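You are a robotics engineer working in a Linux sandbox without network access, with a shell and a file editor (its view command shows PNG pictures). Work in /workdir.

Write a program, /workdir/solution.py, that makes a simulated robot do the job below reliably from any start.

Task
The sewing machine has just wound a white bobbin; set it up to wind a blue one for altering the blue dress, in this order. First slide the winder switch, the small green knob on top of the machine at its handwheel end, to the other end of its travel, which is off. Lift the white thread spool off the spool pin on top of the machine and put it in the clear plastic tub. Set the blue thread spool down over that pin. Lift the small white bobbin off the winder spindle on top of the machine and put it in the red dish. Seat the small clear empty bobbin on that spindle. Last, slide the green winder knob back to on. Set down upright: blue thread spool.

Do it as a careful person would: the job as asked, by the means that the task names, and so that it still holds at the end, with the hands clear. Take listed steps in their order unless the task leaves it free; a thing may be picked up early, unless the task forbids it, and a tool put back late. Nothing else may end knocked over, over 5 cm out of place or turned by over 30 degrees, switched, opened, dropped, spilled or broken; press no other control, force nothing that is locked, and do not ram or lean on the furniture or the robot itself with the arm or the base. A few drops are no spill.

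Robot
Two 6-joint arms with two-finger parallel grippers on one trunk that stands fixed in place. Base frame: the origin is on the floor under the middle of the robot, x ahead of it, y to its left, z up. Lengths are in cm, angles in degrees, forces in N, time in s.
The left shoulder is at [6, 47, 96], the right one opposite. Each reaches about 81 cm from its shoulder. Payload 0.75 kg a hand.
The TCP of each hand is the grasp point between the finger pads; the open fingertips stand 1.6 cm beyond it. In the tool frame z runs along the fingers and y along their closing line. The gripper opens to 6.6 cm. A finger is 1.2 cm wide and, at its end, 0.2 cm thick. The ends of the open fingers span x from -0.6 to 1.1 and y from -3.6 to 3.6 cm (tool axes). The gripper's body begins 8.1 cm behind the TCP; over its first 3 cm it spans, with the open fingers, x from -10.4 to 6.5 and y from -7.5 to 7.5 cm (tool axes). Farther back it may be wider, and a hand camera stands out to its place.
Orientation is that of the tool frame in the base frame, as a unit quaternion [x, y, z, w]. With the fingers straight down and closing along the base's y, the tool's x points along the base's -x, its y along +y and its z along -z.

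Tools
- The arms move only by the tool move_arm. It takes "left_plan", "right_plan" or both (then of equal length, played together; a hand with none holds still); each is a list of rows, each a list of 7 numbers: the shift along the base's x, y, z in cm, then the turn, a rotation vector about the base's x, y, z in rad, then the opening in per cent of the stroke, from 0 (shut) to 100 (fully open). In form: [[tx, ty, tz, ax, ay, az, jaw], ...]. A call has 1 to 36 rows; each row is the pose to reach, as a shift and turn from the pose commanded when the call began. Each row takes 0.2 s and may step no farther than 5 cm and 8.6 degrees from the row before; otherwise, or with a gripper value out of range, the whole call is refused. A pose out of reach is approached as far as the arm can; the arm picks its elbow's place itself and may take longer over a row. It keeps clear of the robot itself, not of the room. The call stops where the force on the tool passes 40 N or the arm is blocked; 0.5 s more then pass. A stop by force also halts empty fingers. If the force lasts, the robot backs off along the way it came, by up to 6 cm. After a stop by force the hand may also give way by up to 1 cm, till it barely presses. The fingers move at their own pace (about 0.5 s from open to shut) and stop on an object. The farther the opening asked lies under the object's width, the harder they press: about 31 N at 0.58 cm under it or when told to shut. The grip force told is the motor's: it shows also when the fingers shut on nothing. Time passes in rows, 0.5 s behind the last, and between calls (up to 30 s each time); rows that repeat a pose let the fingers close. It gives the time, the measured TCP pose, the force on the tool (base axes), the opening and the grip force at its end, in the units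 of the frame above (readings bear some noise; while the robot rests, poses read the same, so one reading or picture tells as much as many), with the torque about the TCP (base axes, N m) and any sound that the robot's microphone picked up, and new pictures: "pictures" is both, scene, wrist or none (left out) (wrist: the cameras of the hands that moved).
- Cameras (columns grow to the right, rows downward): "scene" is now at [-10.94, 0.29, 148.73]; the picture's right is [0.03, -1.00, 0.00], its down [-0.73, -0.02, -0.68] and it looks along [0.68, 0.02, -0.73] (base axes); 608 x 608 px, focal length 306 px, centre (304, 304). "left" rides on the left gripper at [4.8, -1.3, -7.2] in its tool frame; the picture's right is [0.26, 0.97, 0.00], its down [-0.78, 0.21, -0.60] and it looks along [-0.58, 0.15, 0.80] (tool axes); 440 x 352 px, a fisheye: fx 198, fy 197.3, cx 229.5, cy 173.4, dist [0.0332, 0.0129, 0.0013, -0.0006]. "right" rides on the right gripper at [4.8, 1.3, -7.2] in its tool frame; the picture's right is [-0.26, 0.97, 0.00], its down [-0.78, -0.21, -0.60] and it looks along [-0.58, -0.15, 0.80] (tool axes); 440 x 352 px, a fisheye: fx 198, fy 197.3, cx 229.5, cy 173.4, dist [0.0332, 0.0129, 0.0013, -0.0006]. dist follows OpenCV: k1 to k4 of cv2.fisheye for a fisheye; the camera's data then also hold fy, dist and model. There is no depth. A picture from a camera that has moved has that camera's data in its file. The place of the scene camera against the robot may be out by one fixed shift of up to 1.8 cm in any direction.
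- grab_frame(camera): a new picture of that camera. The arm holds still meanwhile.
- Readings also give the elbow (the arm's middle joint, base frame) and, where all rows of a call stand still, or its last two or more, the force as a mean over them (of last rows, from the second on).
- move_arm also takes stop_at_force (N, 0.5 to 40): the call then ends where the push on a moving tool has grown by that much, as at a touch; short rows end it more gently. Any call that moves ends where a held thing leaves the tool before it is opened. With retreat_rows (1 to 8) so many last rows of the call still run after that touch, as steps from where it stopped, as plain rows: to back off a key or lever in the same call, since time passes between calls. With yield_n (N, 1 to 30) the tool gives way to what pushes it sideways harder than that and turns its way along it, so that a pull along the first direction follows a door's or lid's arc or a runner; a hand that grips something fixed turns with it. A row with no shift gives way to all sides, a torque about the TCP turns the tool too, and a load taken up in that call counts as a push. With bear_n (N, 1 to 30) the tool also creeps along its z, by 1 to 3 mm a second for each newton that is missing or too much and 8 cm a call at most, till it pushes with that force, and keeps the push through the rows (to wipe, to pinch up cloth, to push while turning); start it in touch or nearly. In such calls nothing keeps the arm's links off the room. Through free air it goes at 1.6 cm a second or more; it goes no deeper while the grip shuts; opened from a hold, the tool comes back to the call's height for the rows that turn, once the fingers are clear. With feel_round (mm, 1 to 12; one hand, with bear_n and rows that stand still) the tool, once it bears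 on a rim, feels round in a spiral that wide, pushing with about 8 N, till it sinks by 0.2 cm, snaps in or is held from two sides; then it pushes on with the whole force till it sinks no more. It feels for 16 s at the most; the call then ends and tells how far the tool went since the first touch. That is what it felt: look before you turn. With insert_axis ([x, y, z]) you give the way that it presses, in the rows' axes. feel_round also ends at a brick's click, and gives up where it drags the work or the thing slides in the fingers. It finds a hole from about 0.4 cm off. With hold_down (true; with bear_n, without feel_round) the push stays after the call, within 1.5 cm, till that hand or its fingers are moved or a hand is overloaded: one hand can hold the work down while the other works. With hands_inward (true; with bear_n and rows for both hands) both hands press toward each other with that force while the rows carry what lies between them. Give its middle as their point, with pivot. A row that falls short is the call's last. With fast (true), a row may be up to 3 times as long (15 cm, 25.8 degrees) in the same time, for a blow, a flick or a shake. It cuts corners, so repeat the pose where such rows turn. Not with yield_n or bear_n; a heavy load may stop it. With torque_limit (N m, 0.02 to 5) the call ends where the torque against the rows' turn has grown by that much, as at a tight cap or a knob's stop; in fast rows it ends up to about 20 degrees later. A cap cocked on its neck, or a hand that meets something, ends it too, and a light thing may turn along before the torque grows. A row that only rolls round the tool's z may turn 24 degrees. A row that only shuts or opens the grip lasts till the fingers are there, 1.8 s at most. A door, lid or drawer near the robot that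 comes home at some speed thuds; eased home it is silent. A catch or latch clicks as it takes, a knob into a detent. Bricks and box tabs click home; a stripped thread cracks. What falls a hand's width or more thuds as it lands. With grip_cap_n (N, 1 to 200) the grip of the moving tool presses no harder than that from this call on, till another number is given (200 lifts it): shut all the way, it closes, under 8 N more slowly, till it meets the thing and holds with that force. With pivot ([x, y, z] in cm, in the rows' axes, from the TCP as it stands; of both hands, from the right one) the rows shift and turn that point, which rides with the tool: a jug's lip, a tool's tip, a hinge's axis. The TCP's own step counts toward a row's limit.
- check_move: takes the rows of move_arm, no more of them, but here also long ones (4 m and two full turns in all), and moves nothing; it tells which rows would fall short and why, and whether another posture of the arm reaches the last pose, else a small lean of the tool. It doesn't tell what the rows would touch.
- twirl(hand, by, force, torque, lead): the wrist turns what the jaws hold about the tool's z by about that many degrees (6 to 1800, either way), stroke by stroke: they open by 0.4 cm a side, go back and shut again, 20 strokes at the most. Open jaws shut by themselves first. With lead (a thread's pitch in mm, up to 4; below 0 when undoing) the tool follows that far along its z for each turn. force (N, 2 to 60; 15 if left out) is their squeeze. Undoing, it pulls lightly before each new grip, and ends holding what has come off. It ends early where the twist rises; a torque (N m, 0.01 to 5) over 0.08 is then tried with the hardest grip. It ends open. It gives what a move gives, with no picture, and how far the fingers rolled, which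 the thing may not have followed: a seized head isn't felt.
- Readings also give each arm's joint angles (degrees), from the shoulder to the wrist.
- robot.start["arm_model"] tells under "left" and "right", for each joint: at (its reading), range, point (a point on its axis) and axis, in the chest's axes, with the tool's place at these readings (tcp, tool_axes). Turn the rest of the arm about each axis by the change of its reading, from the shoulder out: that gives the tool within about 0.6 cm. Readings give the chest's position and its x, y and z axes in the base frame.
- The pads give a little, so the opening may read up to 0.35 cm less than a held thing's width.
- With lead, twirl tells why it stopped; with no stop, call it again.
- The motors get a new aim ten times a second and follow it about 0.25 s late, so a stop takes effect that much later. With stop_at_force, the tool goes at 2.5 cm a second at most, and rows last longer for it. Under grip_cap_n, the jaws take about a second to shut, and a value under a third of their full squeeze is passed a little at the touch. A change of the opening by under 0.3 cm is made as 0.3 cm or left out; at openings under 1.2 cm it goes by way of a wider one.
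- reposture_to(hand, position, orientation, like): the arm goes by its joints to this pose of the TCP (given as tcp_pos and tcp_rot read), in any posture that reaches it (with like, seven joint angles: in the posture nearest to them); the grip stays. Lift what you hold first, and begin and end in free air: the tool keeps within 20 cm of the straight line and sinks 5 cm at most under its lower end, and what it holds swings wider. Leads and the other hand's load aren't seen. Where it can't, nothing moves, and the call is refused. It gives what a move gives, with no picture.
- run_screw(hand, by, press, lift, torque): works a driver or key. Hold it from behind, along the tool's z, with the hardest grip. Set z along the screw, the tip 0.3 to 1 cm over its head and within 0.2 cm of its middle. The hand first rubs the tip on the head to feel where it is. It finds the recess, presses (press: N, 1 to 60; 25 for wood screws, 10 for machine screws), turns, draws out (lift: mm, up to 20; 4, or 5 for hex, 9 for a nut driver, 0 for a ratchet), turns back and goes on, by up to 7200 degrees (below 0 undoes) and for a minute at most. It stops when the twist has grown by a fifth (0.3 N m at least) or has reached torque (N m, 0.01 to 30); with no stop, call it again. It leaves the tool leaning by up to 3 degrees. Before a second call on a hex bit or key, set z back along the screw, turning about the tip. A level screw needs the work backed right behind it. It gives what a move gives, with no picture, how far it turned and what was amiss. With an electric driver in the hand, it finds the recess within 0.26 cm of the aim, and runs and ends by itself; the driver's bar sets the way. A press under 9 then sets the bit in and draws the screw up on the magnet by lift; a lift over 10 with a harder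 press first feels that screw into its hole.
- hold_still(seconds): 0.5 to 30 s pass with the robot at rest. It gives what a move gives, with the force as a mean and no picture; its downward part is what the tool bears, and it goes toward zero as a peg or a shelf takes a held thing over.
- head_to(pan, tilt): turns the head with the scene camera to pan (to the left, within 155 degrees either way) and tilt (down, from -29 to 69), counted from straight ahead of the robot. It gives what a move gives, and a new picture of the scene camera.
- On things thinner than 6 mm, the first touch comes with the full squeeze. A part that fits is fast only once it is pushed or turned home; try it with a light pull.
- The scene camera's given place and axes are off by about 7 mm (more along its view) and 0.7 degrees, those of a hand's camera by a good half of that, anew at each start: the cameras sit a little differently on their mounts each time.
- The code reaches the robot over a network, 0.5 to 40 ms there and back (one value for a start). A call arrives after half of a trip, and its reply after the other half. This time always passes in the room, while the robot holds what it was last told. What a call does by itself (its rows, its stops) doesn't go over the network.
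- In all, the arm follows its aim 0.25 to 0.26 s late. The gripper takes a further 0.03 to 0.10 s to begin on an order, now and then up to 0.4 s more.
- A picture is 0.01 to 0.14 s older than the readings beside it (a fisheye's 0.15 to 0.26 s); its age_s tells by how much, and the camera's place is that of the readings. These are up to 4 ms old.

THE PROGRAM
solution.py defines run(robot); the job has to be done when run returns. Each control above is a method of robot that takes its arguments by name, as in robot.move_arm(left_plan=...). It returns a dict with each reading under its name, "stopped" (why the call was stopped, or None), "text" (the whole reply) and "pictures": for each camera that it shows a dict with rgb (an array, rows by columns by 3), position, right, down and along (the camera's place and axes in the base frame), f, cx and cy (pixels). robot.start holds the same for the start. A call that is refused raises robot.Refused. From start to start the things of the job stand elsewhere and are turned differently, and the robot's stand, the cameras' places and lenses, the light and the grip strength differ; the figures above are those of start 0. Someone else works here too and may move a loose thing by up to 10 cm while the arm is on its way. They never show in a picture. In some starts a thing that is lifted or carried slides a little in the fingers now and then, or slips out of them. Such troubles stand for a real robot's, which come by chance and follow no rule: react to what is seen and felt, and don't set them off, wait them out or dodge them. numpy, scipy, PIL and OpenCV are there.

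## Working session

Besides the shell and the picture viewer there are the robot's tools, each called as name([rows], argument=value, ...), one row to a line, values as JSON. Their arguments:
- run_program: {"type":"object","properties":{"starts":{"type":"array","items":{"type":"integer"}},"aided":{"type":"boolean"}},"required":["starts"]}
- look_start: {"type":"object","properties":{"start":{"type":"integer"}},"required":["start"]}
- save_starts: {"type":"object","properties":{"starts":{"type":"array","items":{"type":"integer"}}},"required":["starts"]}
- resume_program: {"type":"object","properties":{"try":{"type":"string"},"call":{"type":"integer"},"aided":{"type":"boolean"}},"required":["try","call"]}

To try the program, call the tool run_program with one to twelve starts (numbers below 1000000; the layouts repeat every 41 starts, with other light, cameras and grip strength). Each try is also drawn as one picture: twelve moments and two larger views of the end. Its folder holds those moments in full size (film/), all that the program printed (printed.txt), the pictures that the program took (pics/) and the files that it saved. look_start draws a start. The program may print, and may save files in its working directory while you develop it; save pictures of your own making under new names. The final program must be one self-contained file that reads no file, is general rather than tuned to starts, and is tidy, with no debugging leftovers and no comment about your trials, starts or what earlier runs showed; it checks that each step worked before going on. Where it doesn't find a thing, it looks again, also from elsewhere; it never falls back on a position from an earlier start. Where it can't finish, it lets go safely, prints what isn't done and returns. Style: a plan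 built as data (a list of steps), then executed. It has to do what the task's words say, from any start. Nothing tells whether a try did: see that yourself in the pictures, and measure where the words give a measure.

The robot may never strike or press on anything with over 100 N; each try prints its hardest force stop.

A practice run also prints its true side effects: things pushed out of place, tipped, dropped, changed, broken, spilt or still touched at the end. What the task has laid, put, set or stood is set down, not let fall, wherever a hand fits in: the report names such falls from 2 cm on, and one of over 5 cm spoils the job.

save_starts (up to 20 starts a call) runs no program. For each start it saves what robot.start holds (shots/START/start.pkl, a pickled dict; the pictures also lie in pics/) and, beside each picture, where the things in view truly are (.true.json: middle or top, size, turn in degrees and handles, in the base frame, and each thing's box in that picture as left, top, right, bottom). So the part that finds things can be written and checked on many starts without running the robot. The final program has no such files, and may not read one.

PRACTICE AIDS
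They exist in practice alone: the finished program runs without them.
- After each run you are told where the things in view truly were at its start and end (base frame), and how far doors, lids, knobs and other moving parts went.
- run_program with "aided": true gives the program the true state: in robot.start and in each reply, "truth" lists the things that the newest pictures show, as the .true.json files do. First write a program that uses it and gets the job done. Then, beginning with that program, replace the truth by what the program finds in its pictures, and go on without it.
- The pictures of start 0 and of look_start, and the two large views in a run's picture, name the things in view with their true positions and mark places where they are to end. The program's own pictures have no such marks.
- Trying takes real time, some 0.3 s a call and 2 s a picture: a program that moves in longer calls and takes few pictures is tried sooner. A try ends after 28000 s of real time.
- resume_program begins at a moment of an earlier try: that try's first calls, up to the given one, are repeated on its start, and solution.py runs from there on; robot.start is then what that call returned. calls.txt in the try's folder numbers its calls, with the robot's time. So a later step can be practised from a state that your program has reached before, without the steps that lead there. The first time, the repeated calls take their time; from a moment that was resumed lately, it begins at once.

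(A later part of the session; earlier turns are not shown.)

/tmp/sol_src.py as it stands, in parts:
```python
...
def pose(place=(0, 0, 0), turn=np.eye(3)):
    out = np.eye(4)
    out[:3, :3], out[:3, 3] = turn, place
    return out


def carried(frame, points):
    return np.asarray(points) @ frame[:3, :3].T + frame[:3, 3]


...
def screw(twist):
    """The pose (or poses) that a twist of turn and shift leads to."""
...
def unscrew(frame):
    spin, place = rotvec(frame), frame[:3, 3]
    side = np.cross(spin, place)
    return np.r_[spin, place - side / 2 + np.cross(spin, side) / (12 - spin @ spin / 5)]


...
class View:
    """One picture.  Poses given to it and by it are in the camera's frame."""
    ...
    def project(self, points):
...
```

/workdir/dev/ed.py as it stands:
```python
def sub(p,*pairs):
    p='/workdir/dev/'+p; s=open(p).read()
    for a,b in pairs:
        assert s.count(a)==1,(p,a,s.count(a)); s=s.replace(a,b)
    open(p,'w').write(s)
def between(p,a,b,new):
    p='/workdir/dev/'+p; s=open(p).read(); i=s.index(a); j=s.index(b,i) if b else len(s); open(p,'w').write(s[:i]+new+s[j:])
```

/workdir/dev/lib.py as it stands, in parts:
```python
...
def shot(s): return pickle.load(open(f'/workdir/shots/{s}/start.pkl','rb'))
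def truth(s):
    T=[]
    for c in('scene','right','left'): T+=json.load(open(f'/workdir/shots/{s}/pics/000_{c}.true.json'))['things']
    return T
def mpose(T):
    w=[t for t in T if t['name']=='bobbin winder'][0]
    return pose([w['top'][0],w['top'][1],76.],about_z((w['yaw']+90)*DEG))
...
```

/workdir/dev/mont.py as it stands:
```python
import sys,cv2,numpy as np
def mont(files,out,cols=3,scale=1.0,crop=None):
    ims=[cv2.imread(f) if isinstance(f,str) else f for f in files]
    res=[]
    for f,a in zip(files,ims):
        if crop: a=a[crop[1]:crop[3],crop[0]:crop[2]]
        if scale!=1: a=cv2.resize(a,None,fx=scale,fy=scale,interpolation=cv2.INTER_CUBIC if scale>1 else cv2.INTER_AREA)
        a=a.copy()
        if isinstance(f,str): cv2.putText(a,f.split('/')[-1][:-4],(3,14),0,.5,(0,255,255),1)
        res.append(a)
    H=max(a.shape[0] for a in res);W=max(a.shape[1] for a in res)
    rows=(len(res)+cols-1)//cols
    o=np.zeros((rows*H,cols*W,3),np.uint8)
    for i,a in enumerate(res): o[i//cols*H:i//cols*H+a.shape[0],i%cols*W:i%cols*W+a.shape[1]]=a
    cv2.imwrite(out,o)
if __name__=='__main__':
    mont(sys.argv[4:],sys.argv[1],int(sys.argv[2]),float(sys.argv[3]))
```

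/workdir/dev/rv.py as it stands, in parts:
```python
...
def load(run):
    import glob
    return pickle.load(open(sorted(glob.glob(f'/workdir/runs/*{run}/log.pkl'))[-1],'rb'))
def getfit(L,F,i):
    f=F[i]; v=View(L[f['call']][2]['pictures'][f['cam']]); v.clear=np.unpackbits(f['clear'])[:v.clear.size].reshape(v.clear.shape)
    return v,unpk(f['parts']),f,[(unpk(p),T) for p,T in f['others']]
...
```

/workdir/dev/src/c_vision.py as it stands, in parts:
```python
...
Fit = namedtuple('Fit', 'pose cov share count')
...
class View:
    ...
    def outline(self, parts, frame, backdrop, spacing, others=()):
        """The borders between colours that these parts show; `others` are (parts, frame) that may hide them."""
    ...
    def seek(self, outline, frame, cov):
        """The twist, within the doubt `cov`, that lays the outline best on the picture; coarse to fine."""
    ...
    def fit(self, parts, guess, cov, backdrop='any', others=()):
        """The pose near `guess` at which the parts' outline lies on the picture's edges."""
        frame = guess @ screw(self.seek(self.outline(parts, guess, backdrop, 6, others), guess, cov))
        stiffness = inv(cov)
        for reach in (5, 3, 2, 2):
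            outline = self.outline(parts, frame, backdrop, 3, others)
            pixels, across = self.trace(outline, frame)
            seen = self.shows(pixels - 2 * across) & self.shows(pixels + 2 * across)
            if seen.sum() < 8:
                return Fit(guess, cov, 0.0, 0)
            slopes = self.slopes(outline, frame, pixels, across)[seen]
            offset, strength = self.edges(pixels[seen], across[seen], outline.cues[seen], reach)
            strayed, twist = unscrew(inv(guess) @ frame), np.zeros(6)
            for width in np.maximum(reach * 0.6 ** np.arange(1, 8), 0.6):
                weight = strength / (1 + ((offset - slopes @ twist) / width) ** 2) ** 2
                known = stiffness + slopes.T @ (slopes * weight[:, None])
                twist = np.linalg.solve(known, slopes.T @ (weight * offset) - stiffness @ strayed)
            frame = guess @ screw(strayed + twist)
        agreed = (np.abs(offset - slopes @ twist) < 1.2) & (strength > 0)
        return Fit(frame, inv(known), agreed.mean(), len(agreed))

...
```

View /tmp/m.png

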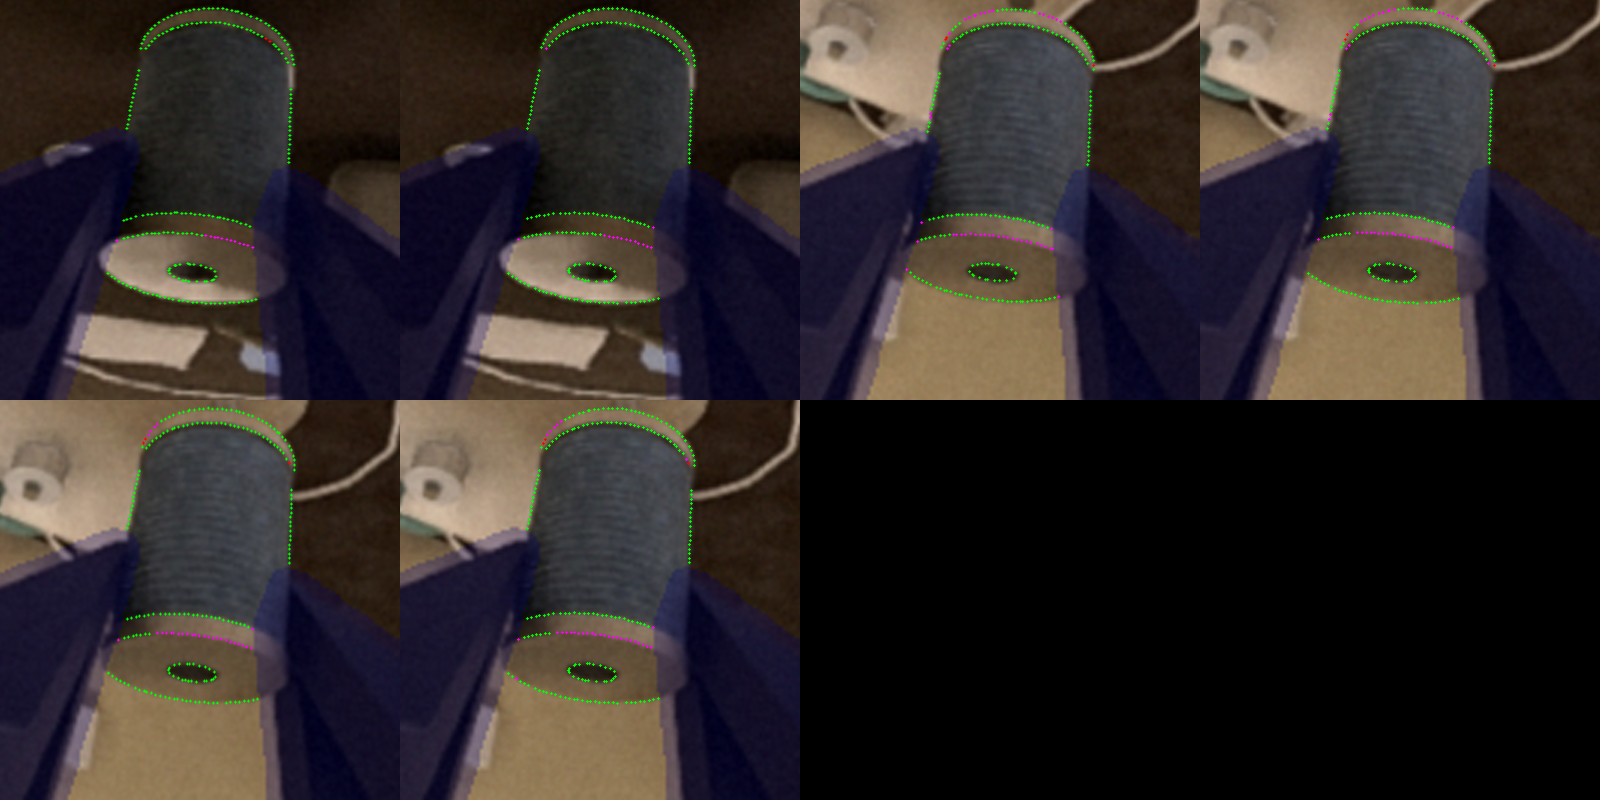

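```bash
cd /workdir; ls -d runs/*/log.pkl | awk -F/ '{print $2}' | cut -d_ -f1 | uniq -c; df -h /workdir | tail -1
python - <<'E'
import sys; sys.path.insert(0,'/workdir/dev')
from ed import *
sub('src/c_vision.py',
("""        frame = guess @ screw(self.seek(self.outline(parts, guess, backdrop, 6, others), guess, cov))
        stiffness = inv(cov)
""","""        frame = guess @ screw(self.seek(self.outline(parts, guess, backdrop, 6, others), guess, cov))
        return self.refine(parts, guess, cov, frame, backdrop, others)

    def refine(self, parts, guess, cov, frame, backdrop='any', others=()):
        \"\"\"The fit that the edges nearest to the outline at `frame` lead to.\"\"\"
        stiffness = inv(cov)
"""))
E
cat > /tmp/t2.py <<'E'
import sys; sys.path.insert(0,'/workdir/dev')
from rv import *
import glob
out=[]
for p in sorted(glob.glob('/workdir/runs/01[4-9]*/log.pkl'))[int(sys.argv[1])::2]:
    run=p.split('/')[-2]; L,F=pickle.load(open(p,'rb'))
    groups={}
    for i,f in enumerate(F):
        if not isinstance(f['parts'],tuple) and len(f['parts'])!=6 and not f['others'] and f['cam']!='scene': groups.setdefault(f['call'],[]).append(i)
    for call,ids in groups.items():
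        v,parts,f,o=getfit(L,F,ids[0]); guess=f['guess']
        old=max((Fit(*F[i]['res']) for i in ids),key=lambda fit: fit.share-0.08*norm(unscrew(inv(guess)@fit.pose)))
        cov=f['cov']; stay=v.refine(parts,guess,cov,guess)
        dice=np.random.default_rng(0); root=np.linalg.cholesky(cov)
        rs=[v.refine(parts,guess,F[ids[-1]]['cov'],old.pose@screw(root@dice.normal(size=6)*1.3)) for k in range(8)]
        best=max(rs,key=lambda r:r.share)
        def d(r): return (inv(old.pose)@r.pose)[:3,3]
        out.append((run,call,ids[0],len(parts),round(parts[0].points[:,2].max(),2),old.share,(inv(guess)@old.pose)[:3,3],stay.share,d(stay),best.share,d(best)))
pickle.dump(out,open(f'/tmp/t2_{sys.argv[1]}.pkl','wb'))
E
(python /tmp/t2.py 0 & python /tmp/t2.py 1; wait); python - <<'E'
import pickle,numpy as np
np.set_printoptions(suppress=True,precision=2,linewidth=200)
o=pickle.load(open('/tmp/t2_0.pkl','rb'))+pickle.load(open('/tmp/t2_1.pkl','rb'))
print(len(o))
for r in sorted(o,key=lambda r:r[:2]):
    if r[0].startswith('019'): continue
    if (r[7]>r[5]+.02 and np.linalg.norm(r[8][:2])>.08) or (r[9]>r[5]+.02 and np.linalg.norm(r[10][:2])>.08): print(*r[:5],'old %.2f'%r[5],r[6],'stay %.2f'%r[7],r[8],'best %.2f'%r[9],r[10])
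print([ (r[1],round(r[5],2),round(r[7],2),round(r[9],2)) for r in o if r[0].startswith('019')][:30])
E
```

```text
      1 003
      3 004
      1 005
      1 006
      1 007
      6 008
     10 009
      6 010
     12 011
      3 012
      4 013
     10 014
     12 015
     12 016
      3 017
      1 019
/dev/vda        252G  5.7G   76G   8% /
863
014_start52 104 86 3 1.16 old 0.74 [-0.21  0.03  0.13] stay 0.74 [ 0.05 -0.01 -0.04] best 0.78 [ 0.68 -0.09 -0.43]
014_start57 93 78 3 1.16 old 0.70 [-0.12  0.01  0.08] stay 0.74 [-0.01  0.    0.01] best 0.78 [ 0.64 -0.08 -0.49]
014_start70 139 104 5 0.07 old 0.83 [-0.18  0.01  0.06] stay 0.78 [ 0.01 -0.   -0.01] best 0.94 [ 0.17 -0.03 -0.02]
014_start70 169 120 5 0.07 old 0.61 [-0.05  0.    0.03] stay 0.68 [ 0.    0.   -0.01] best 0.67 [-0.09  0.02  0.1 ]
014_start84 103 84 3 1.16 old 0.76 [-0.21  0.02  0.15] stay 0.77 [ 0.06 -0.01 -0.05] best 0.80 [ 0.68 -0.07 -0.49]
015_start2051 25 25 3 4.2 old 0.90 [-0.06  0.03  0.01] stay 0.95 [ 0.1  -0.02 -0.01] best 0.95 [ 0.1  -0.02 -0.01]
015_start2051 51 41 3 4.2 old 0.74 [-0.28 -0.02 -0.06] stay 0.65 [-0.01 -0.01  0.05] best 0.87 [0.18 0.03 0.13]
016_start16415 83 76 3 1.16 old 0.74 [-0.14  0.03  0.11] stay 0.75 [ 0.02 -0.   -0.02] best 0.78 [ 0.58 -0.09 -0.42]
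016_start16665 99 74 3 1.16 old 0.72 [-0.15  0.02  0.11] stay 0.70 [ 0.03 -0.   -0.02] best 0.77 [ 0.69 -0.08 -0.53]
016_start16878 57 53 3 4.2 old 0.61 [-0.05 -0.01  0.  ] stay 0.62 [ 0. -0. -0.] best 0.65 [-0.24 -0.01  0.39]
017_start20525 85 80 3 1.16 old 0.73 [-0.15  0.03  0.12] stay 0.73 [ 0.05 -0.01 -0.04] best 0.78 [ 0.59 -0.07 -0.43]
[(6, np.float64(0.88), np.float64(0.36), np.float64(0.88)), (14, np.float64(0.9), np.float64(0.48), np.float64(0.93)), (25, np.float64(0.98), np.float64(0.28), np.float64(0.98)), (43, np.float64(0.79), np.float64(0.78), np.float64(0.78)), (46, np.float64(0.82), np.float64(0.8), np.float64(0.8)), (68, np.float64(0.94), np.float64(0.94), np.float64(0.94)), (71, np.float64(0.72), np.float64(0.8), np.float64(0.8)), (76, np.float64(0.66), np.float64(0.66), np.float64(0.86)), (78, np.float64(0.66), np.float64(0.66), np.float64(0.86)), (80, np.float64(0.65), np.float64(0.65), np.float64(0.87)), (83, np.float64(0.65), np.float64(0.64), np.float64(0.87)), (88, np.float64(0.65), np.float64(0.66), np.float64(0.86)), (90, np.float64(0.65), np.float64(0.64), np.float64(0.88)), (92, np.float64(0.65), np.float64(0.66), np.float64(0.86)), (94, np.float64(0.66), np.float64(0.68), np.float64(0.87)), (98, np.float64(0.64), np.float64(0.66), np.float64(0.86)), (100, np.float64(0.65), np.float64(0.66), np.float64(0.87)), (102, np.float64(0.65), np.float64(0.67), np.float64(0.87)), (104, np.float64(0.64), np.float64(0.66), np.float64(0.88)), (110, np.float64(0.65), np.float64(0.65), np.float64(0.86)), (114, np.float64(0.65), np.float64(0.65), np.float64(0.86)), (116, np.float64(0.65), np.float64(0.65), np.float64(0.87)), (118, np.float64(0.65), np.float64(0.66), np.float64(0.87)), (120, np.float64(0.65), np.float64(0.67), np.float64(0.87)), (122, np.float64(0.64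), np.float64(0.64), np.float64(0.86)), (124, np.float64(0.65), np.float64(0.66), np.float64(0.86)), (127, np.float64(0.66), np.float64(0.65), np.float64(0.87)), (129, np.float64(0.66), np.float64(0.66), np.float64(0.86)), (131, np.float64(0.65), np.float64(0.65), np.float64(0.87)), (137, np.float64(0.65), np.float64(0.66), np.float64(0.85))]
```

```bash
cd /workdir; python - <<'E'
import sys; sys.path.insert(0,'/workdir/dev')
from lib import *
ims=[]
for s in (37,0,5,13,22,31):
    st=shot(s); v=View(st['pictures']['scene']); M=mpose(truth(s)); im=cv2.resize(st['pictures']['scene']['rgb'][:,:,::-1].copy(),None,fx=1,fy=1)
    P=np.array([*product((-13,-9,-5,-1),range(-8,-37,-4),[0.]),*product([-13],range(-4,30,4),[0])])
    for u in v.project(carried(inv(v.camera)@M,P)): cv2.circle(im,tuple(int(x) for x in u),2,(0,255,255),-1)
    cv2.putText(im,str(s),(5,20),0,.7,(0,255,255),2); ims.append(im[:480])
mont(ims,'/tmp/m.png',3,1)
E
(python dev/mock.py $(seq 0 2 40) > /tmp/mock_a.txt 2>&1 & python dev/mock.py $(seq 1 2 40) > /tmp/mock_b.txt 2>&1; wait); sort -n /tmp/mock_a.txt /tmp/mock_b.txt > /tmp/mock_old.txt; sed 's/[lr]m-\?[0-9.]* //g' /tmp/mock_old.txt | cut -c1-250
```

```text
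Still running in the background as job /tmp/bash_jobs.1000/a216e05ceed0 (pid 7158).
```

View /tmp/m.png

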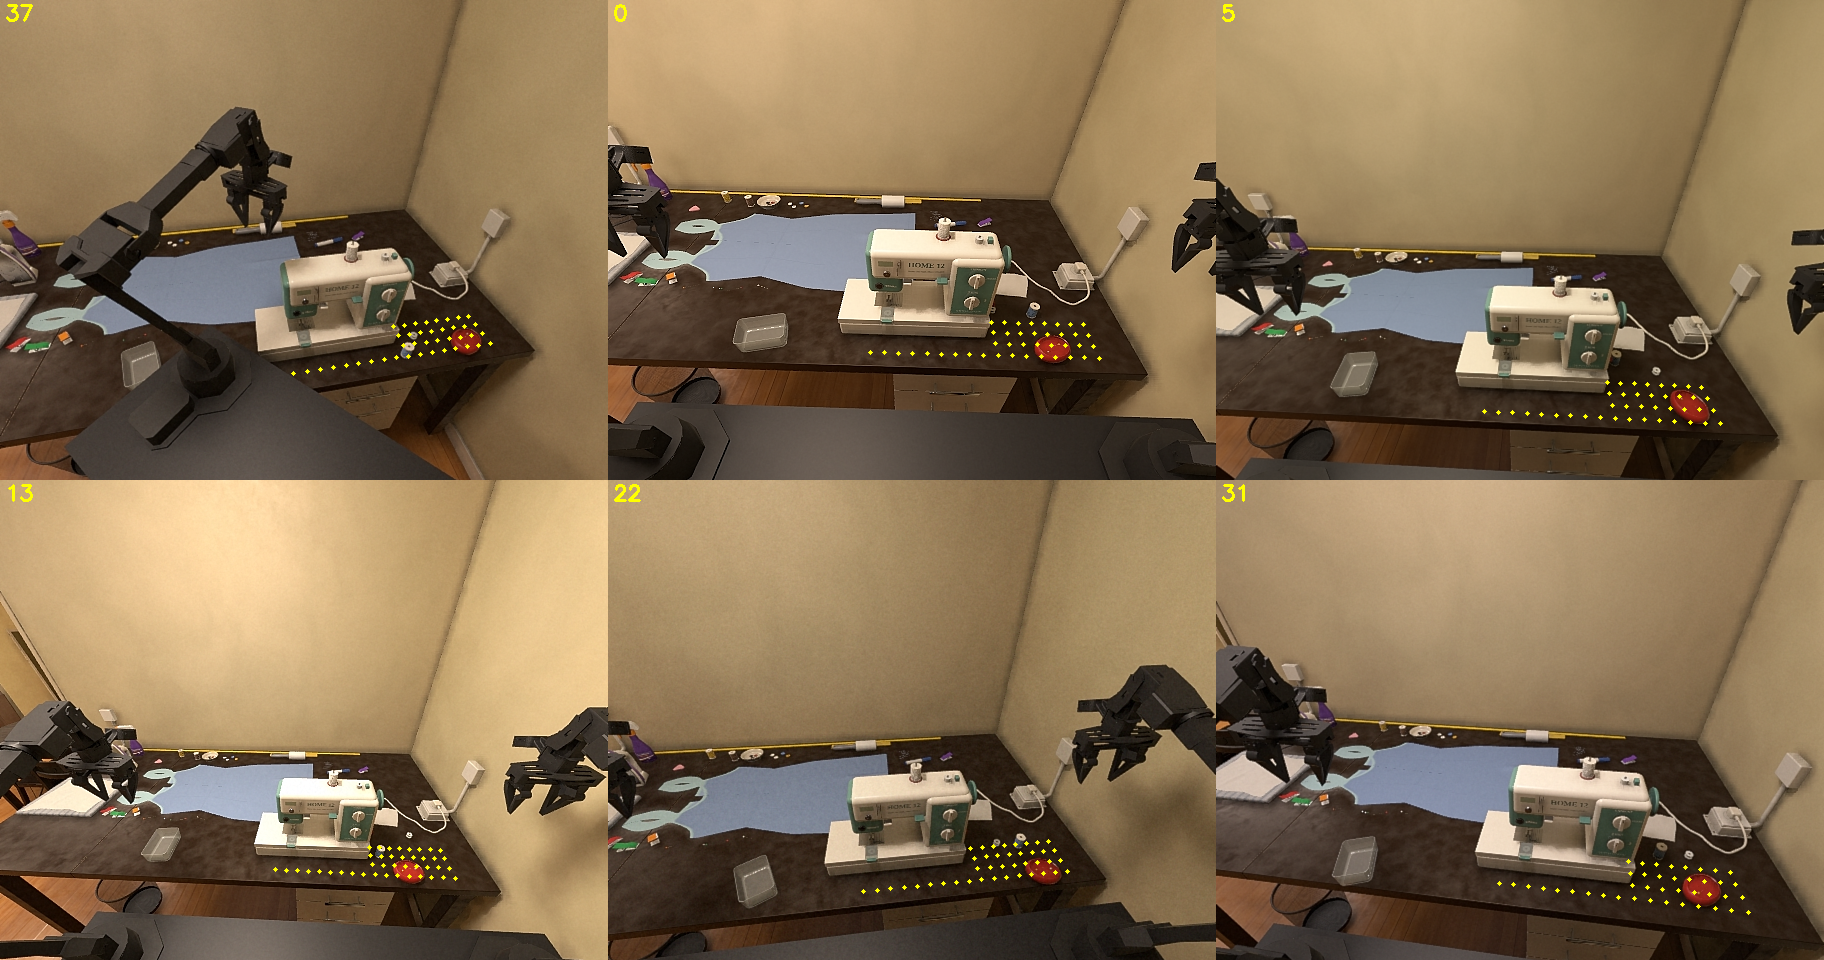

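```bash
cat /tmp/bash_jobs.1000/a216e05ceed0/stdout; head -5 /tmp/bash_jobs.1000/a216e05ceed0/stderr; cat /tmp/mock_old.txt | grep '^37'
```

```text
0 [ 51.  -14.5] t231 n98 cpu50 rS(90,25) rT(40,50) <2> rP(50,0)1.0 <2> lT(-50,45) <3> lP(40,20)0.4 <2> rT(-30,50) <2> rP(40,0)1.0 <4> rT(50,25) <2> rP(60,0)0.7 <2> rT(90,35) <2> rP(50,0)0.8 <None> <4> rS(90,25)
1 [ 51.  -14.5] t237 n98 cpu45 rS(90,25) rT(40,50) <2> rP(50,0)1.0 <2> lT(-50,45) <3> lP(-20,7)0.4 <3> rT(60,50) <2> rP(40,0)1.0 <3> rT(50,25) <2> rP(-20,0)0.7 <3> rT(60,25) <3> rP(50,0)0.8 <3> rS(90,25)
2 [ 46.  -19.5] t231 n98 cpu43 rS(90,20) rT(40,40) <2> rP(50,0)1.0 <2> lT(-50,40) <2> lP(-40,14)0.6 <3> rT(-20,35) <3> rP(40,0)1.0 <None> <3> rT(50,20) <2> rP(50,0)0.8 <2> rT(70,20) <3> rP(50,0)0.8 <3> rS(90,20)
3 [ 51.  -14.5] t243 n100 cpu33 rS(90,25) rT(40,50) <2> rP(50,0)1.0 <2> lT(-50,50) <3> lP(-30,14)0.6 <3> rT(0,50) <2> rP(40,0)1.0 <4> rT(50,25) <2> rP(-40,0)0.7 <4> rT(40,25) <3> rP(50,0)0.8 <2> rS(90,25)
4 [ 51.  -14.5] t239 n99 cpu35 rS(90,25) rT(40,50) <2> rP(50,0)1.0 <2> lT(-50,50) <3> lP(90,14)0.6 <2> rT(40,50) <2> rP(40,0)1.0 <3> rT(50,25) <2> rP(60,0)0.8 <2> rT(-20,25) <4> rP(50,0)0.8 <4> rS(90,25)
5 [ 51.  -14.5] t235 n98 cpu40 rS(90,25) rT(40,50) <2> rP(50,0)1.0 <2> lT(-50,50) <3> lP(-80,14)0.6 <2> rT(60,50) <3> rP(40,0)1.0 <4> rT(50,25) <2> rP(-40,0)0.8 <3> rT(-30,25) <3> rP(50,0)0.8 <4> rS(90,25)
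6 [ 51.  -14.5] t233 n97 cpu39 rS(90,25) rT(40,50) <2> rP(50,0)1.0 <2> lT(-50,50) <3> lP(20,14)0.5 <3> rT(120,55) <2> rP(50,0)1.0 <5> rT(50,25) <2> rP(-30,0)0.8 <3> rT(50,25) <2> rP(50,0)0.8 <3> rS(90,25)
7 [ 51.  -14.5] t280 n113 cpu67 rS(90,25) rT(40,50) <2> rP(50,0)1.0 <2> lT(-50,45) <3> lP(-40,20)0.5 <3> rT(90,50) <2> rP(40,0)1.0 <3> rT(50,25) <2> rP(-20,0)0.8 <4> rT(100,45) <3> rP(-40,0)0.9 <None> <4> rT(40,25) <2> rP(50,0)0.8 <2> rS(90,25)
8 [ 51.  -14.5] t232 n97 cpu61 rS(90,25) rT(40,50) <2> rP(50,0)1.0 <2> lT(-50,45) <3> lP(40,14)0.4 <2> rT(50,50) <3> rP(40,0)1.0 <3> rT(50,25) <2> rP(-20,0)0.8 <4> rT(-30,25) <2> rP(50,0)0.8 <3> rS(90,25)
9 [ 51.  -14.5] t294 n116 cpu60 rS(90,25) rT(40,50) <2> rP(50,0)1.0 <2> lT(-50,50) <3> lP(-50,14)0.6 <3> rT(-10,50) <3> rP(40,0)1.0 <5> rT(50,25) <2> rP(-40,0)0.8 <4> rT(60,45) <2> rP(-10,0)0.9 <None> <4> rT(80,25) <4> rP(50,0)0.8 <5> rS(90,25)
10 [ 51.  -14.5] t241 n99 cpu41 rS(90,25) rT(40,50) <2> rP(50,0)1.0 <2> lT(-50,50) <3> lP(-40,14)0.6 <3> rT(60,50) <2> rP(40,0)1.0 <4> rT(50,25) <2> rP(-40,0)0.8 <3> rT(70,25) <3> rP(50,0)0.8 <4> rS(90,25)
11 [ 51.  -14.5] t236 n98 cpu44 rS(90,25) rT(40,50) <2> rP(50,0)1.0 <2> lT(-50,50) <3> lP(-70,14)0.6 <3> rT(0,50) <3> rP(40,0)1.0 <None> <5> rT(50,25) <2> rP(60,0)0.8 <2> rT(40,25) <2> rP(50,0)0.8 <3> rS(90,25)
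12 [ 41.  -14.5] t209 n86 cpu59 rS(90,20) lT(-60,55) lP(50,20)0.1 <2> rT(80,35) <3> rP(50,0)1.0 <5> rT(50,20) rP(-50,0)0.7 <3> rT(110,20) <3> rP(50,0)0.8 <3> rS(90,20)
13 [ 51.  -14.5] t236 n98 cpu48 rS(90,25) rT(40,50) <2> rP(50,0)1.0 <2> lT(-50,50) <3> lP(90,14)0.6 <2> rT(90,50) <3> rP(40,0)1.0 <4> rT(50,25) <2> rP(70,0)0.8 <2> rT(-30,25) <3> rP(50,0)0.8 <3> rS(90,25)
14 [ 51.  -14.5] t233 n98 cpu56 rS(90,25) rT(40,50) <2> rP(50,0)1.0 <2> lT(-50,45) <3> lP(60,20)0.2 <2> rT(50,50) <2> rP(40,0)1.0 <3> rT(50,25) <2> rP(60,0)0.8 <2> rT(-30,25) <3> rP(50,0)0.8 <3> rS(90,25)
15 [ 40.  -67.5] t203 n82 cpu29 rS(90,20) rT(20,40) <3> rP(80,0)0.2 <3> <3> rT(90,45) <2> rP(20,0)1.0 <4> rT(50,20) <2> rP(30,0)0.8 <3> rT(100,20) <2> rP(50,0)0.8 <3> rS(90,20) <2>
16 [ 41.  -14.5] t214 n87 cpu46 rS(90,20) lT(-60,55) lP(80,20)0.4 <3> rT(70,50) <3> rP(50,0)1.0 <5> rT(50,20) <2> rP(-40,0)0.7 <3> rT(90,40) <2> rP(60,0)0.7 <None> <6> rS(90,20)
17 [ 41.  -14.5] t196 n85 cpu37 rS(90,20) lT(-60,55) lP(-60,20)0.3 <3> rT(60,35) rP(50,0)1.0 <3> rT(50,20) rP(90,0)0.7 <3> rT(80,20) <2> rP(50,0)0.8 <4> rS(90,20)
18 [ 51.  -14.5] t235 n97 cpu32 rS(90,25) rT(40,50) <2> rP(50,0)1.0 <2> lT(-50,50) <3> lP(-80,14)0.6 <2> rT(60,50) <3> rP(40,0)1.0 <4> rT(50,25) <2> rP(60,0)0.8 <2> rT(-30,25) <3> rP(50,0)0.8 <3> rS(90,25)
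19 [ 46.  -14.5] t211 n87 cpu37 rS(90,20) lT(-50,60) lP(-40,20)0.3 <3> rT(40,45) <2> rP(40,0)1.0 <3> rT(50,20) <2> rP(-20,0)0.8 <5> rT(70,35) <3> rP(50,0)0.8 <4> rS(90,20)
20 [ 51.  -14.5] t237 n99 cpu47 rS(90,25) rT(40,50) <2> rP(50,0)1.0 <2> lT(-50,45) <3> lP(-50,20)0.5 <2> rT(40,50) <2> rP(40,0)1.0 <3> rT(50,25) <2> rP(-20,0)0.8 <4> rT(70,35) <2> rP(50,0)0.8 <None> <3> rS(90,25)
21 [ 51.  -14.5] t231 n96 cpu36 rS(90,25) rT(40,50) <2> rP(50,0)1.0 <2> lT(-50,50) <3> lP(-80,14)0.6 <2> rT(70,50) <2> rP(40,0)1.0 <4> rT(50,25) <2> rP(70,0)0.8 <3> rT(50,25) <2> rP(50,0)0.8 <3> rS(90,25)
22 [ 46.  -19.5] t236 n98 cpu26 rS(90,20) rT(40,40) <2> rP(50,0)1.0 <2> lT(-50,40) <2> lP(-60,7)0.7 <2> rT(50,35) rP(40,0)1.0 <3> rT(50,20) <2> rP(60,0)0.7 <2> rT(-40,20) <3> rP(50,0)0.8 <5> rS(90,20)
23 [ 51.  -14.5] t234 n98 cpu30 rS(90,25) rT(40,50) <2> rP(50,0)1.0 <2> lT(-50,50) <3> lP(-70,14)0.6 <2> rT(40,50) <2> rP(40,0)1.0 <3> rT(50,25) <2> rP(60,0)0.8 <2> rT(-30,25) <3> rP(50,0)0.8 <3> rS(90,25)
24 [ 51.  -14.5] t232 n98 cpu34 rS(90,25) rT(40,50) <2> rP(50,0)1.0 <2> lT(-50,50) <3> lP(-40,14)0.5 <3> rT(40,50) <2> rP(40,0)1.0 <3> rT(60,40) <2> rP(80,0)0.7 <4> rT(40,25) <2> rP(50,0)0.8 <2> rS(90,25)
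25 [ 32.9 -81.7] t197 n80 cpu31 rS(90,20) rT(0,30) <3> rP(30,0)-0.1 <2> <3> rT(40,30) <3> rP(0,0)1.0 <None> <4> rT(50,20) <2> rP(10,0)0.8 <4> rT(90,35) <2> rP(50,0)0.7 <None> <4> rS(90,20)
26 [ 51.  -19.5] t238 n100 cpu35 rS(90,20) rT(40,45) <2> rP(50,0)1.0 <2> lT(-50,50) <2> lP(-60,14)0.6 <3> rT(50,45) rP(40,0)1.0 <3> rT(50,20) <2> rP(-20,0)0.8 <3> rT(80,30) <4> rP(50,0)0.8 <None> <4> rS(90,20)
27 [ 51.  -14.5] t231 n96 cpu33 rS(90,25) rT(40,50) <2> rP(50,0)1.0 <2> lT(-50,50) <3> lP(-100,14)0.5 <3> rT(40,50) <2> rP(40,0)1.0 <3> rT(50,25) <2> rP(70,0)0.8 <2> rT(70,25) <3> rP(50,0)0.8 <4> rS(90,25)
28 [ 56.  -19.5] t245 n99 cpu37 rS(90,40) rT(30,55) <2> rP(40,0)1.0 <2> lT(-40,60) <2> lP(-40,20)0.4 <3> rT(-30,55) <2> rP(30,0)1.0 <4> rT(60,35) <2> rP(-40,0)0.8 <5> rT(40,35) <3> rP(50,0)0.7 <2> <2> rS(90,40)
29 [ 51.  -14.5] t248 n101 cpu42 rS(90,25) rT(40,50) <2> rP(50,0)1.0 <2> lT(-50,50) <3> lP(-70,14)0.6 <3> rT(0,50) <5> rP(40,0)1.0 <4> rT(50,25) <2> rP(-30,0)0.7 <4> rT(90,35) <2> rP(50,0)0.8 <None> <4> rS(90,25)
30 [ 51.  -14.5] t231 n98 cpu41 rS(90,25) rT(40,50) <2> rP(50,0)1.0 <2> lT(-50,50) <3> lP(-100,14)0.6 <3> rT(50,50) <2> rP(40,0)1.0 <3> rT(50,25) <2> rP(60,0)0.8 <2> rT(90,35) <2> rP(50,0)0.8 <None> <4> rS(90,25)
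31 [ 51.  -14.5] t232 n98 cpu33 rS(90,25) rT(40,50) <2> rP(50,0)1.0 <2> lT(-50,50) <3> lP(-70,14)0.6 <3> rT(90,50) <2> rP(40,0)1.0 <3> rT(50,25) <2> rP(-30,0)0.8 <3> rT(-30,25) <2> rP(50,0)0.8 <3> rS(90,25)
32 [ 51.  -14.5] t278 n114 cpu59 rS(90,25) rT(40,50) <2> rP(50,0)1.0 <2> lT(-50,50) <3> lP(90,14)0.6 <2> rT(50,50) <2> rP(40,0)1.0 <3> rT(50,25) <2> rP(-20,0)0.8 <4> rT(120,45) <4> rP(-60,0)0.9 <None> <3> rT(-60,25) rP(50,0)0.8 <3> rS(90,25)
33 [ 51.  -14.5] t242 n99 cpu36 rS(90,25) rT(40,50) <2> rP(50,0)1.0 <2> lT(-50,50) <3> lP(80,14)0.6 <2> rT(90,55) <2> rP(50,0)1.0 <4> rT(50,25) <2> rP(-30,0)0.8 <3> rT(90,25) <3> rP(50,0)0.8 <3> rS(90,25)
34 [ 51.  -14.5] t243 n100 cpu47 rS(90,25) rT(40,50) <2> rP(50,0)1.0 <2> lT(-50,50) <3> lP(-50,14)0.6 <3> rT(60,50) <3> rP(40,0)1.0 <None> <4> rT(50,25) <2> rP(-30,0)0.8 <4> rT(90,35) <2> rP(50,0)0.8 <None> <4> rS(90,25)
35 [ 51.  -14.5] t234 n97 cpu47 rS(90,25) rT(40,50) <2> rP(50,0)1.0 <2> lT(-50,45) <3> lP(-50,20)0.5 <2> rT(80,50) <2> rP(40,0)1.0 <4> rT(50,25) <2> rP(-30,0)0.8 <3> rT(40,25) <3> rP(50,0)0.8 <2> rS(90,25)
36 [ 51.  -14.5] t231 n97 cpu35 rS(90,25) rT(40,50) <2> rP(50,0)1.0 <2> lT(-50,50) <3> lP(-40,14)0.6 <3> rT(40,50) <2> rP(40,0)1.0 <3> rT(50,25) <2> rP(70,0)0.8 <2> rT(90,35) <2> rP(50,0)0.8 <None> <4> rS(90,25)
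37 [49.9 22.3] t604 n356 cpu81 lS(-90,15) lT(-70,30) <2> lP(-60,7)0.6 <2> <3> lT(-30,35) <2> lP(-70,0)1.0 <3> lT(-110,20) <2> lP(-70,0)1.0 <3> lT(-70,20) lP(-70,0)1.0 lT(-70,20) !! !! lP(-70,0)1.0 lT(-70,20) lP(-70,0)1.0 lT(-70,20) lP(-70,0)1.0 lT(-7
38 [ 51.  -14.5] t234 n98 cpu32 rS(90,25) rT(40,50) <2> rP(50,0)1.0 <2> lT(-50,50) <3> lP(-50,14)0.6 <3> rT(50,50) <2> rP(40,0)1.0 <3> rT(50,25) <2> rP(70,0)0.8 <3> rT(60,30) <3> rP(50,0)0.8 <3> rS(90,25)
39 [ 41.  -14.5] t207 n85 cpu42 rS(90,20) lT(-60,55) lP(50,20)0.2 <2> rT(70,40) <3> rP(50,0)1.0 <4> rT(50,20) rP(-30,0)0.7 <3> rT(90,20) <2> rP(50,0)0.8 <3> rS(90,20)
40 [ 51.  -14.5] t238 n99 cpu37 rS(90,25) rT(40,50) <2> rP(50,0)1.0 <2> lT(-50,50) <3> lP(-50,14)0.6 <3> rT(60,50) <2> rP(40,0)1.0 <3> rT(50,25) <2> rP(-30,0)0.8 <3> rT(80,35) <3> rP(50,0)0.8 <3> rS(90,25)
37 [49.9 22.3] t604 n356 cpu81 lS(-90,15) lm0.3 lT(-70,30) <2> lP(-60,7)0.6 <2> <3> lm0.5 lT(-30,35) <2> lP(-70,0)1.0 <3> lm0.4 lT(-110,20) <2> lP(-70,0)1.0 <3> lm0.8 lT(-70,20) lP(-70,0)1.0 lm0.8 lT(-70,20) !! !! lP(-70,0)1.0 lm0.8 lT(-70,20) lP(-70,0)1.0 lm0.8 lT(-70,20) lP(-70,0)1.0 lm0.8 lT(-70,20) !! !! lP(-70,0)1.0 lm0.8 lT(-70,20) lP(-70,0)1.0 lm0.8 lT(-70,20) lP(-70,0)1.0 lm0.8 lT(-70,20) !! !! lP(-70,0)1.0 lm0.8 lT(-70,20) lP(-70,0)1.0 lm0.8 lT(-70,20) lP(-70,0)1.0 lm0.8 lT(-70,20) !! !! lP(-70,0)1.0 lm0.8 lT(-70,20) lP(-70,0)1.0 lm0.8 lT(-70,20) lP(-70,0)1.0 lm0.8 lT(-70,20) !! !! lP(-70,0)1.0 lm0.8 lT(-70,20) lP(-70,0)1.0 lm0.8 lT(-70,20) lP(-70,0)1.0 lm0.8 lT(-70,20) !! !! lP(-70,0)1.0 lm0.8 lT(-70,20) lP(-70,0)1.0 lm0.8 lT(-70,20) lP(-70,0)1.0 lm0.8 lT(-70,20) !! !! lP(-70,0)1.0 lm0.8 lT(-70,20) lP(-70,0)1.0 lm0.8 lT(-70,20) lP(-70,0)1.0 lm0.8 lT(-70,20) !! !! not done: put the white bobbin in the dish (the white bobbin does not sit well in the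 fing lP(-70,0)1.0 not done: seat the clear bobbin on the spindle not done: slide the winder switch to on
```

```bash
cd /workdir; sed 's/<[A-Za-z0-9]*> //g; s/t[0-9]* n[0-9]* cpu[0-9]* //' /tmp/mock_old.txt | grep -v '^37' | cut -c1-270 | awk 'NR%1==0' | sed 's/[rl]S([-0-9,]*)//g; s/\[.*\]//' | grep -- 'm-' 
```

```text
0   lm-1.2 lm-0.4 rm0.5 rT(40,50) rP(50,0)1.0 lm-0.2 lT(-50,45) lP(40,20)0.4 rm0.4 rT(-30,50) rP(40,0)1.0 rm0.5 rT(50,25) rP(60,0)0.7 rm0.3 rT(90,35) rP(50,0)0.8 
1   lm-1.3 lm-0.4 rm0.5 rT(40,50) rP(50,0)1.0 lm-0.2 lT(-50,45) lP(-20,7)0.4 rm0.4 rT(60,50) rP(40,0)1.0 rm0.5 rT(50,25) rP(-20,0)0.7 rm0.5 rT(60,25) rP(50,0)0.8 
2   lm-1.3 lm-0.4 rm0.6 rT(40,40) rP(50,0)1.0 lm0.2 lT(-50,40) lP(-40,14)0.6 rm0.5 rT(-20,35) rP(40,0)1.0 rm0.6 rT(50,20) rP(50,0)0.8 rm0.6 rT(70,20) rP(50,0)0.8 
3   lm-1.1 lm-0.4 rm0.5 rT(40,50) rP(50,0)1.0 lm0.1 lT(-50,50) lP(-30,14)0.6 rm0.3 rT(0,50) rP(40,0)1.0 rm0.5 rT(50,25) rP(-40,0)0.7 rm0.6 rT(40,25) rP(50,0)0.8 
4   lm-1.2 lm-0.4 rm0.5 rT(40,50) rP(50,0)1.0 lm0.1 lT(-50,50) lP(90,14)0.6 rm0.4 rT(40,50) rP(40,0)1.0 rm0.5 rT(50,25) rP(60,0)0.8 rm0.6 rT(-20,25) rP(50,0)0.8 
5   lm-1.2 lm-0.4 rm0.5 rT(40,50) rP(50,0)1.0 lm0.0 lT(-50,50) lP(-80,14)0.6 rm0.4 rT(60,50) rP(40,0)1.0 rm0.5 rT(50,25) rP(-40,0)0.8 rm0.6 rT(-30,25) rP(50,0)0.8 
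6   lm-1.2 lm-0.4 rm0.5 rT(40,50) rP(50,0)1.0 lm0.0 lT(-50,50) lP(20,14)0.5 rm0.2 rT(120,55) rP(50,0)1.0 rm0.6 rT(50,25) rP(-30,0)0.8 rm0.6 rT(50,25) rP(50,0)0.8 
7   lm-1.2 lm-0.4 rm0.5 rT(40,50) rP(50,0)1.0 lm0.0 lT(-50,45) lP(-40,20)0.5 rm0.3 rT(90,50) rP(40,0)1.0 rm0.5 rT(50,25) rP(-20,0)0.8 rm-0.4 rT(100,45) rP(-40,0)0.9 rm0.6 rT(40,25) rP(50,0)0.8 
8   lm-1.2 lm-0.4 rm0.5 rT(40,50) rP(50,0)1.0 lm-0.2 lT(-50,45) lP(40,14)0.4 rm0.4 rT(50,50) rP(40,0)1.0 rm0.5 rT(50,25) rP(-20,0)0.8 rm0.6 rT(-30,25) rP(50,0)0.8 
9   lm-1.2 lm-0.4 rm0.5 rT(40,50) rP(50,0)1.0 lm0.1 lT(-50,50) lP(-50,14)0.6 rm0.3 rT(-10,50) rP(40,0)1.0 rm0.5 rT(50,25) rP(-40,0)0.8 rm0.3 rT(60,45) rP(-10,0)0.9 rm0.5 rT(80,25) rP(50,0)0.8 
10   lm-1.2 lm-0.4 rm0.5 rT(40,50) rP(50,0)1.0 lm0.1 lT(-50,50) lP(-40,14)0.6 rm0.4 rT(60,50) rP(40,0)1.0 rm0.5 rT(50,25) rP(-40,0)0.8 rm0.5 rT(70,25) rP(50,0)0.8 
11   lm-1.2 lm-0.4 rm0.5 rT(40,50) rP(50,0)1.0 lm0.1 lT(-50,50) lP(-70,14)0.6 rm0.4 rT(0,50) rP(40,0)1.0 rm0.5 rT(50,25) rP(60,0)0.8 rm0.6 rT(40,25) rP(50,0)0.8 
12   lm-0.4 lT(-60,55) lP(50,20)0.1 rm0.5 rT(80,35) rP(50,0)1.0 rm0.6 rT(50,20) rP(-50,0)0.7 rm0.5 rT(110,20) rP(50,0)0.8 
13   lm-1.2 lm-0.4 rm0.5 rT(40,50) rP(50,0)1.0 lm0.0 lT(-50,50) lP(90,14)0.6 rm0.3 rT(90,50) rP(40,0)1.0 rm0.5 rT(50,25) rP(70,0)0.8 rm0.6 rT(-30,25) rP(50,0)0.8 
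14   lm-1.5 lm-0.4 rm0.5 rT(40,50) rP(50,0)1.0 lm-0.3 lT(-50,45) lP(60,20)0.2 rm0.4 rT(50,50) rP(40,0)1.0 rm0.5 rT(50,25) rP(60,0)0.8 rm0.6 rT(-30,25) rP(50,0)0.8 
15   rm-0.2 rT(20,40) rP(80,0)0.2 rm0.3 rT(90,45) rP(20,0)1.0 rm0.6 rT(50,20) rP(30,0)0.8 rm0.4 rT(100,20) rP(50,0)0.8  <2>
16   lm-0.1 lT(-60,55) lP(80,20)0.4 rm0.4 rT(70,50) rP(50,0)1.0 rm0.6 rT(50,20) rP(-40,0)0.7 rm0.2 rT(90,40) rP(60,0)0.7 
17   lm-0.2 lT(-60,55) lP(-60,20)0.3 rm0.5 rT(60,35) rP(50,0)1.0 rm0.6 rT(50,20) rP(90,0)0.7 rm0.6 rT(80,20) rP(50,0)0.8 
18   lm-1.2 lm-0.4 rm0.5 rT(40,50) rP(50,0)1.0 lm0.1 lT(-50,50) lP(-80,14)0.6 rm0.4 rT(60,50) rP(40,0)1.0 rm0.5 rT(50,25) rP(60,0)0.8 rm0.6 rT(-30,25) rP(50,0)0.8 
19   lm-0.5 lT(-50,60) lP(-40,20)0.3 rm0.5 rT(40,45) rP(40,0)1.0 rm0.6 rT(50,20) rP(-20,0)0.8 rm-0.2 rT(70,35) rP(50,0)0.8 
20   lm-1.3 lm-0.4 rm0.5 rT(40,50) rP(50,0)1.0 lm-0.1 lT(-50,45) lP(-50,20)0.5 rm0.4 rT(40,50) rP(40,0)1.0 rm0.5 rT(50,25) rP(-20,0)0.8 rm-0.2 rT(70,35) rP(50,0)0.8 
21   lm-1.2 lm-0.4 rm0.5 rT(40,50) rP(50,0)1.0 lm0.1 lT(-50,50) lP(-80,14)0.6 rm0.4 rT(70,50) rP(40,0)1.0 rm0.5 rT(50,25) rP(70,0)0.8 rm0.6 rT(50,25) rP(50,0)0.8 
22   lm-1.3 lm-0.4 rm0.6 rT(40,40) rP(50,0)1.0 lm0.3 lT(-50,40) lP(-60,7)0.7 rm0.5 rT(50,35) rP(40,0)1.0 rm0.6 rT(50,20) rP(60,0)0.7 rm0.6 rT(-40,20) rP(50,0)0.8 
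23   lm-1.2 lm-0.4 rm0.5 rT(40,50) rP(50,0)1.0 lm0.1 lT(-50,50) lP(-70,14)0.6 rm0.4 rT(40,50) rP(40,0)1.0 rm0.5 rT(50,25) rP(60,0)0.8 rm0.6 rT(-30,25) rP(50,0)0.8 
24   lm-1.1 lm-0.4 rm0.5 rT(40,50) rP(50,0)1.0 lm0.0 lT(-50,50) lP(-40,14)0.5 rm0.4 rT(40,50) rP(40,0)1.0 rm0.4 rT(60,40) rP(80,0)0.7 rm0.6 rT(40,25) rP(50,0)0.8 
25   rm-0.4 rT(0,30) rP(30,0)-0.1 rm0.5 rT(40,30) rP(0,0)1.0 rm0.5 rT(50,20) rP(10,0)0.8 rm0.1 rT(90,35) rP(50,0)0.7 
27   lm-1.3 lm-0.4 rm0.5 rT(40,50) rP(50,0)1.0 lm0.0 lT(-50,50) lP(-100,14)0.5 rm0.4 rT(40,50) rP(40,0)1.0 rm0.5 rT(50,25) rP(70,0)0.8 rm0.6 rT(70,25) rP(50,0)0.8 
28   rm0.4 rT(30,55) rP(40,0)1.0 lm-0.2 lT(-40,60) lP(-40,20)0.4 rm0.3 rT(-30,55) rP(30,0)1.0 rm0.4 rT(60,35) rP(-40,0)0.8 rm0.5 rT(40,35) rP(50,0)0.7 
29   lm-1.2 lm-0.4 rm0.5 rT(40,50) rP(50,0)1.0 lm0.1 lT(-50,50) lP(-70,14)0.6 rm0.4 rT(0,50) rP(40,0)1.0 rm0.5 rT(50,25) rP(-30,0)0.7 rm0.3 rT(90,35) rP(50,0)0.8 
30   lm-1.3 lm-0.4 rm0.5 rT(40,50) rP(50,0)1.0 lm0.0 lT(-50,50) lP(-100,14)0.6 rm0.4 rT(50,50) rP(40,0)1.0 rm0.5 rT(50,25) rP(60,0)0.8 rm0.3 rT(90,35) rP(50,0)0.8 
31   lm-1.2 lm-0.4 rm0.5 rT(40,50) rP(50,0)1.0 lm0.1 lT(-50,50) lP(-70,14)0.6 rm0.3 rT(90,50) rP(40,0)1.0 rm0.6 rT(50,25) rP(-30,0)0.8 rm0.6 rT(-30,25) rP(50,0)0.8 
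32   lm-1.2 lm-0.4 rm0.5 rT(40,50) rP(50,0)1.0 lm0.1 lT(-50,50) lP(90,14)0.6 rm0.4 rT(50,50) rP(40,0)1.0 rm0.6 rT(50,25) rP(-20,0)0.8 rm0.1 rT(120,45) rP(-60,0)0.9 rm0.5 rT(-60,25) rP(50,0)0.8 
33   lm-1.2 lm-0.4 rm0.5 rT(40,50) rP(50,0)1.0 lm0.1 lT(-50,50) lP(80,14)0.6 rm0.3 rT(90,55) rP(50,0)1.0 rm0.5 rT(50,25) rP(-30,0)0.8 rm0.5 rT(90,25) rP(50,0)0.8 
34   lm-1.2 lm-0.4 rm0.5 rT(40,50) rP(50,0)1.0 lm0.1 lT(-50,50) lP(-50,14)0.6 rm0.4 rT(60,50) rP(40,0)1.0 rm0.6 rT(50,25) rP(-30,0)0.8 rm0.1 rT(90,35) rP(50,0)0.8 
35   lm-1.2 lm-0.4 rm0.5 rT(40,50) rP(50,0)1.0 lm0.0 lT(-50,45) lP(-50,20)0.5 rm0.4 rT(80,50) rP(40,0)1.0 rm0.5 rT(50,25) rP(-30,0)0.8 rm0.6 rT(40,25) rP(50,0)0.8 
36   lm-1.1 lm-0.4 rm0.5 rT(40,50) rP(50,0)1.0 lm0.1 lT(-50,50) lP(-40,14)0.6 rm0.4 rT(40,50) rP(40,0)1.0 rm0.5 rT(50,25) rP(70,0)0.8 rm0.3 rT(90,35) rP(50,0)0.8 
38   lm-1.2 lm-0.4 rm0.5 rT(40,50) rP(50,0)1.0 lm0.1 lT(-50,50) lP(-50,14)0.6 rm0.4 rT(50,50) rP(40,0)1.0 rm0.5 rT(50,25) rP(70,0)0.8 rm0.5 rT(60,30) rP(50,0)0.8 
39   lm-0.4 lT(-60,55) lP(50,20)0.2 rm0.5 rT(70,40) rP(50,0)1.0 rm0.6 rT(50,20) rP(-30,0)0.7 rm0.6 rT(90,20) rP(50,0)0.8 
40   lm-1.1 lm-0.4 rm0.5 rT(40,50) rP(50,0)1.0 lm0.1 lT(-50,50) lP(-50,14)0.6 rm0.4 rT(60,50) rP(40,0)1.0 rm0.5 rT(50,25) rP(-30,0)0.8 rm0.4 rT(80,35) rP(50,0)0.8 
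```

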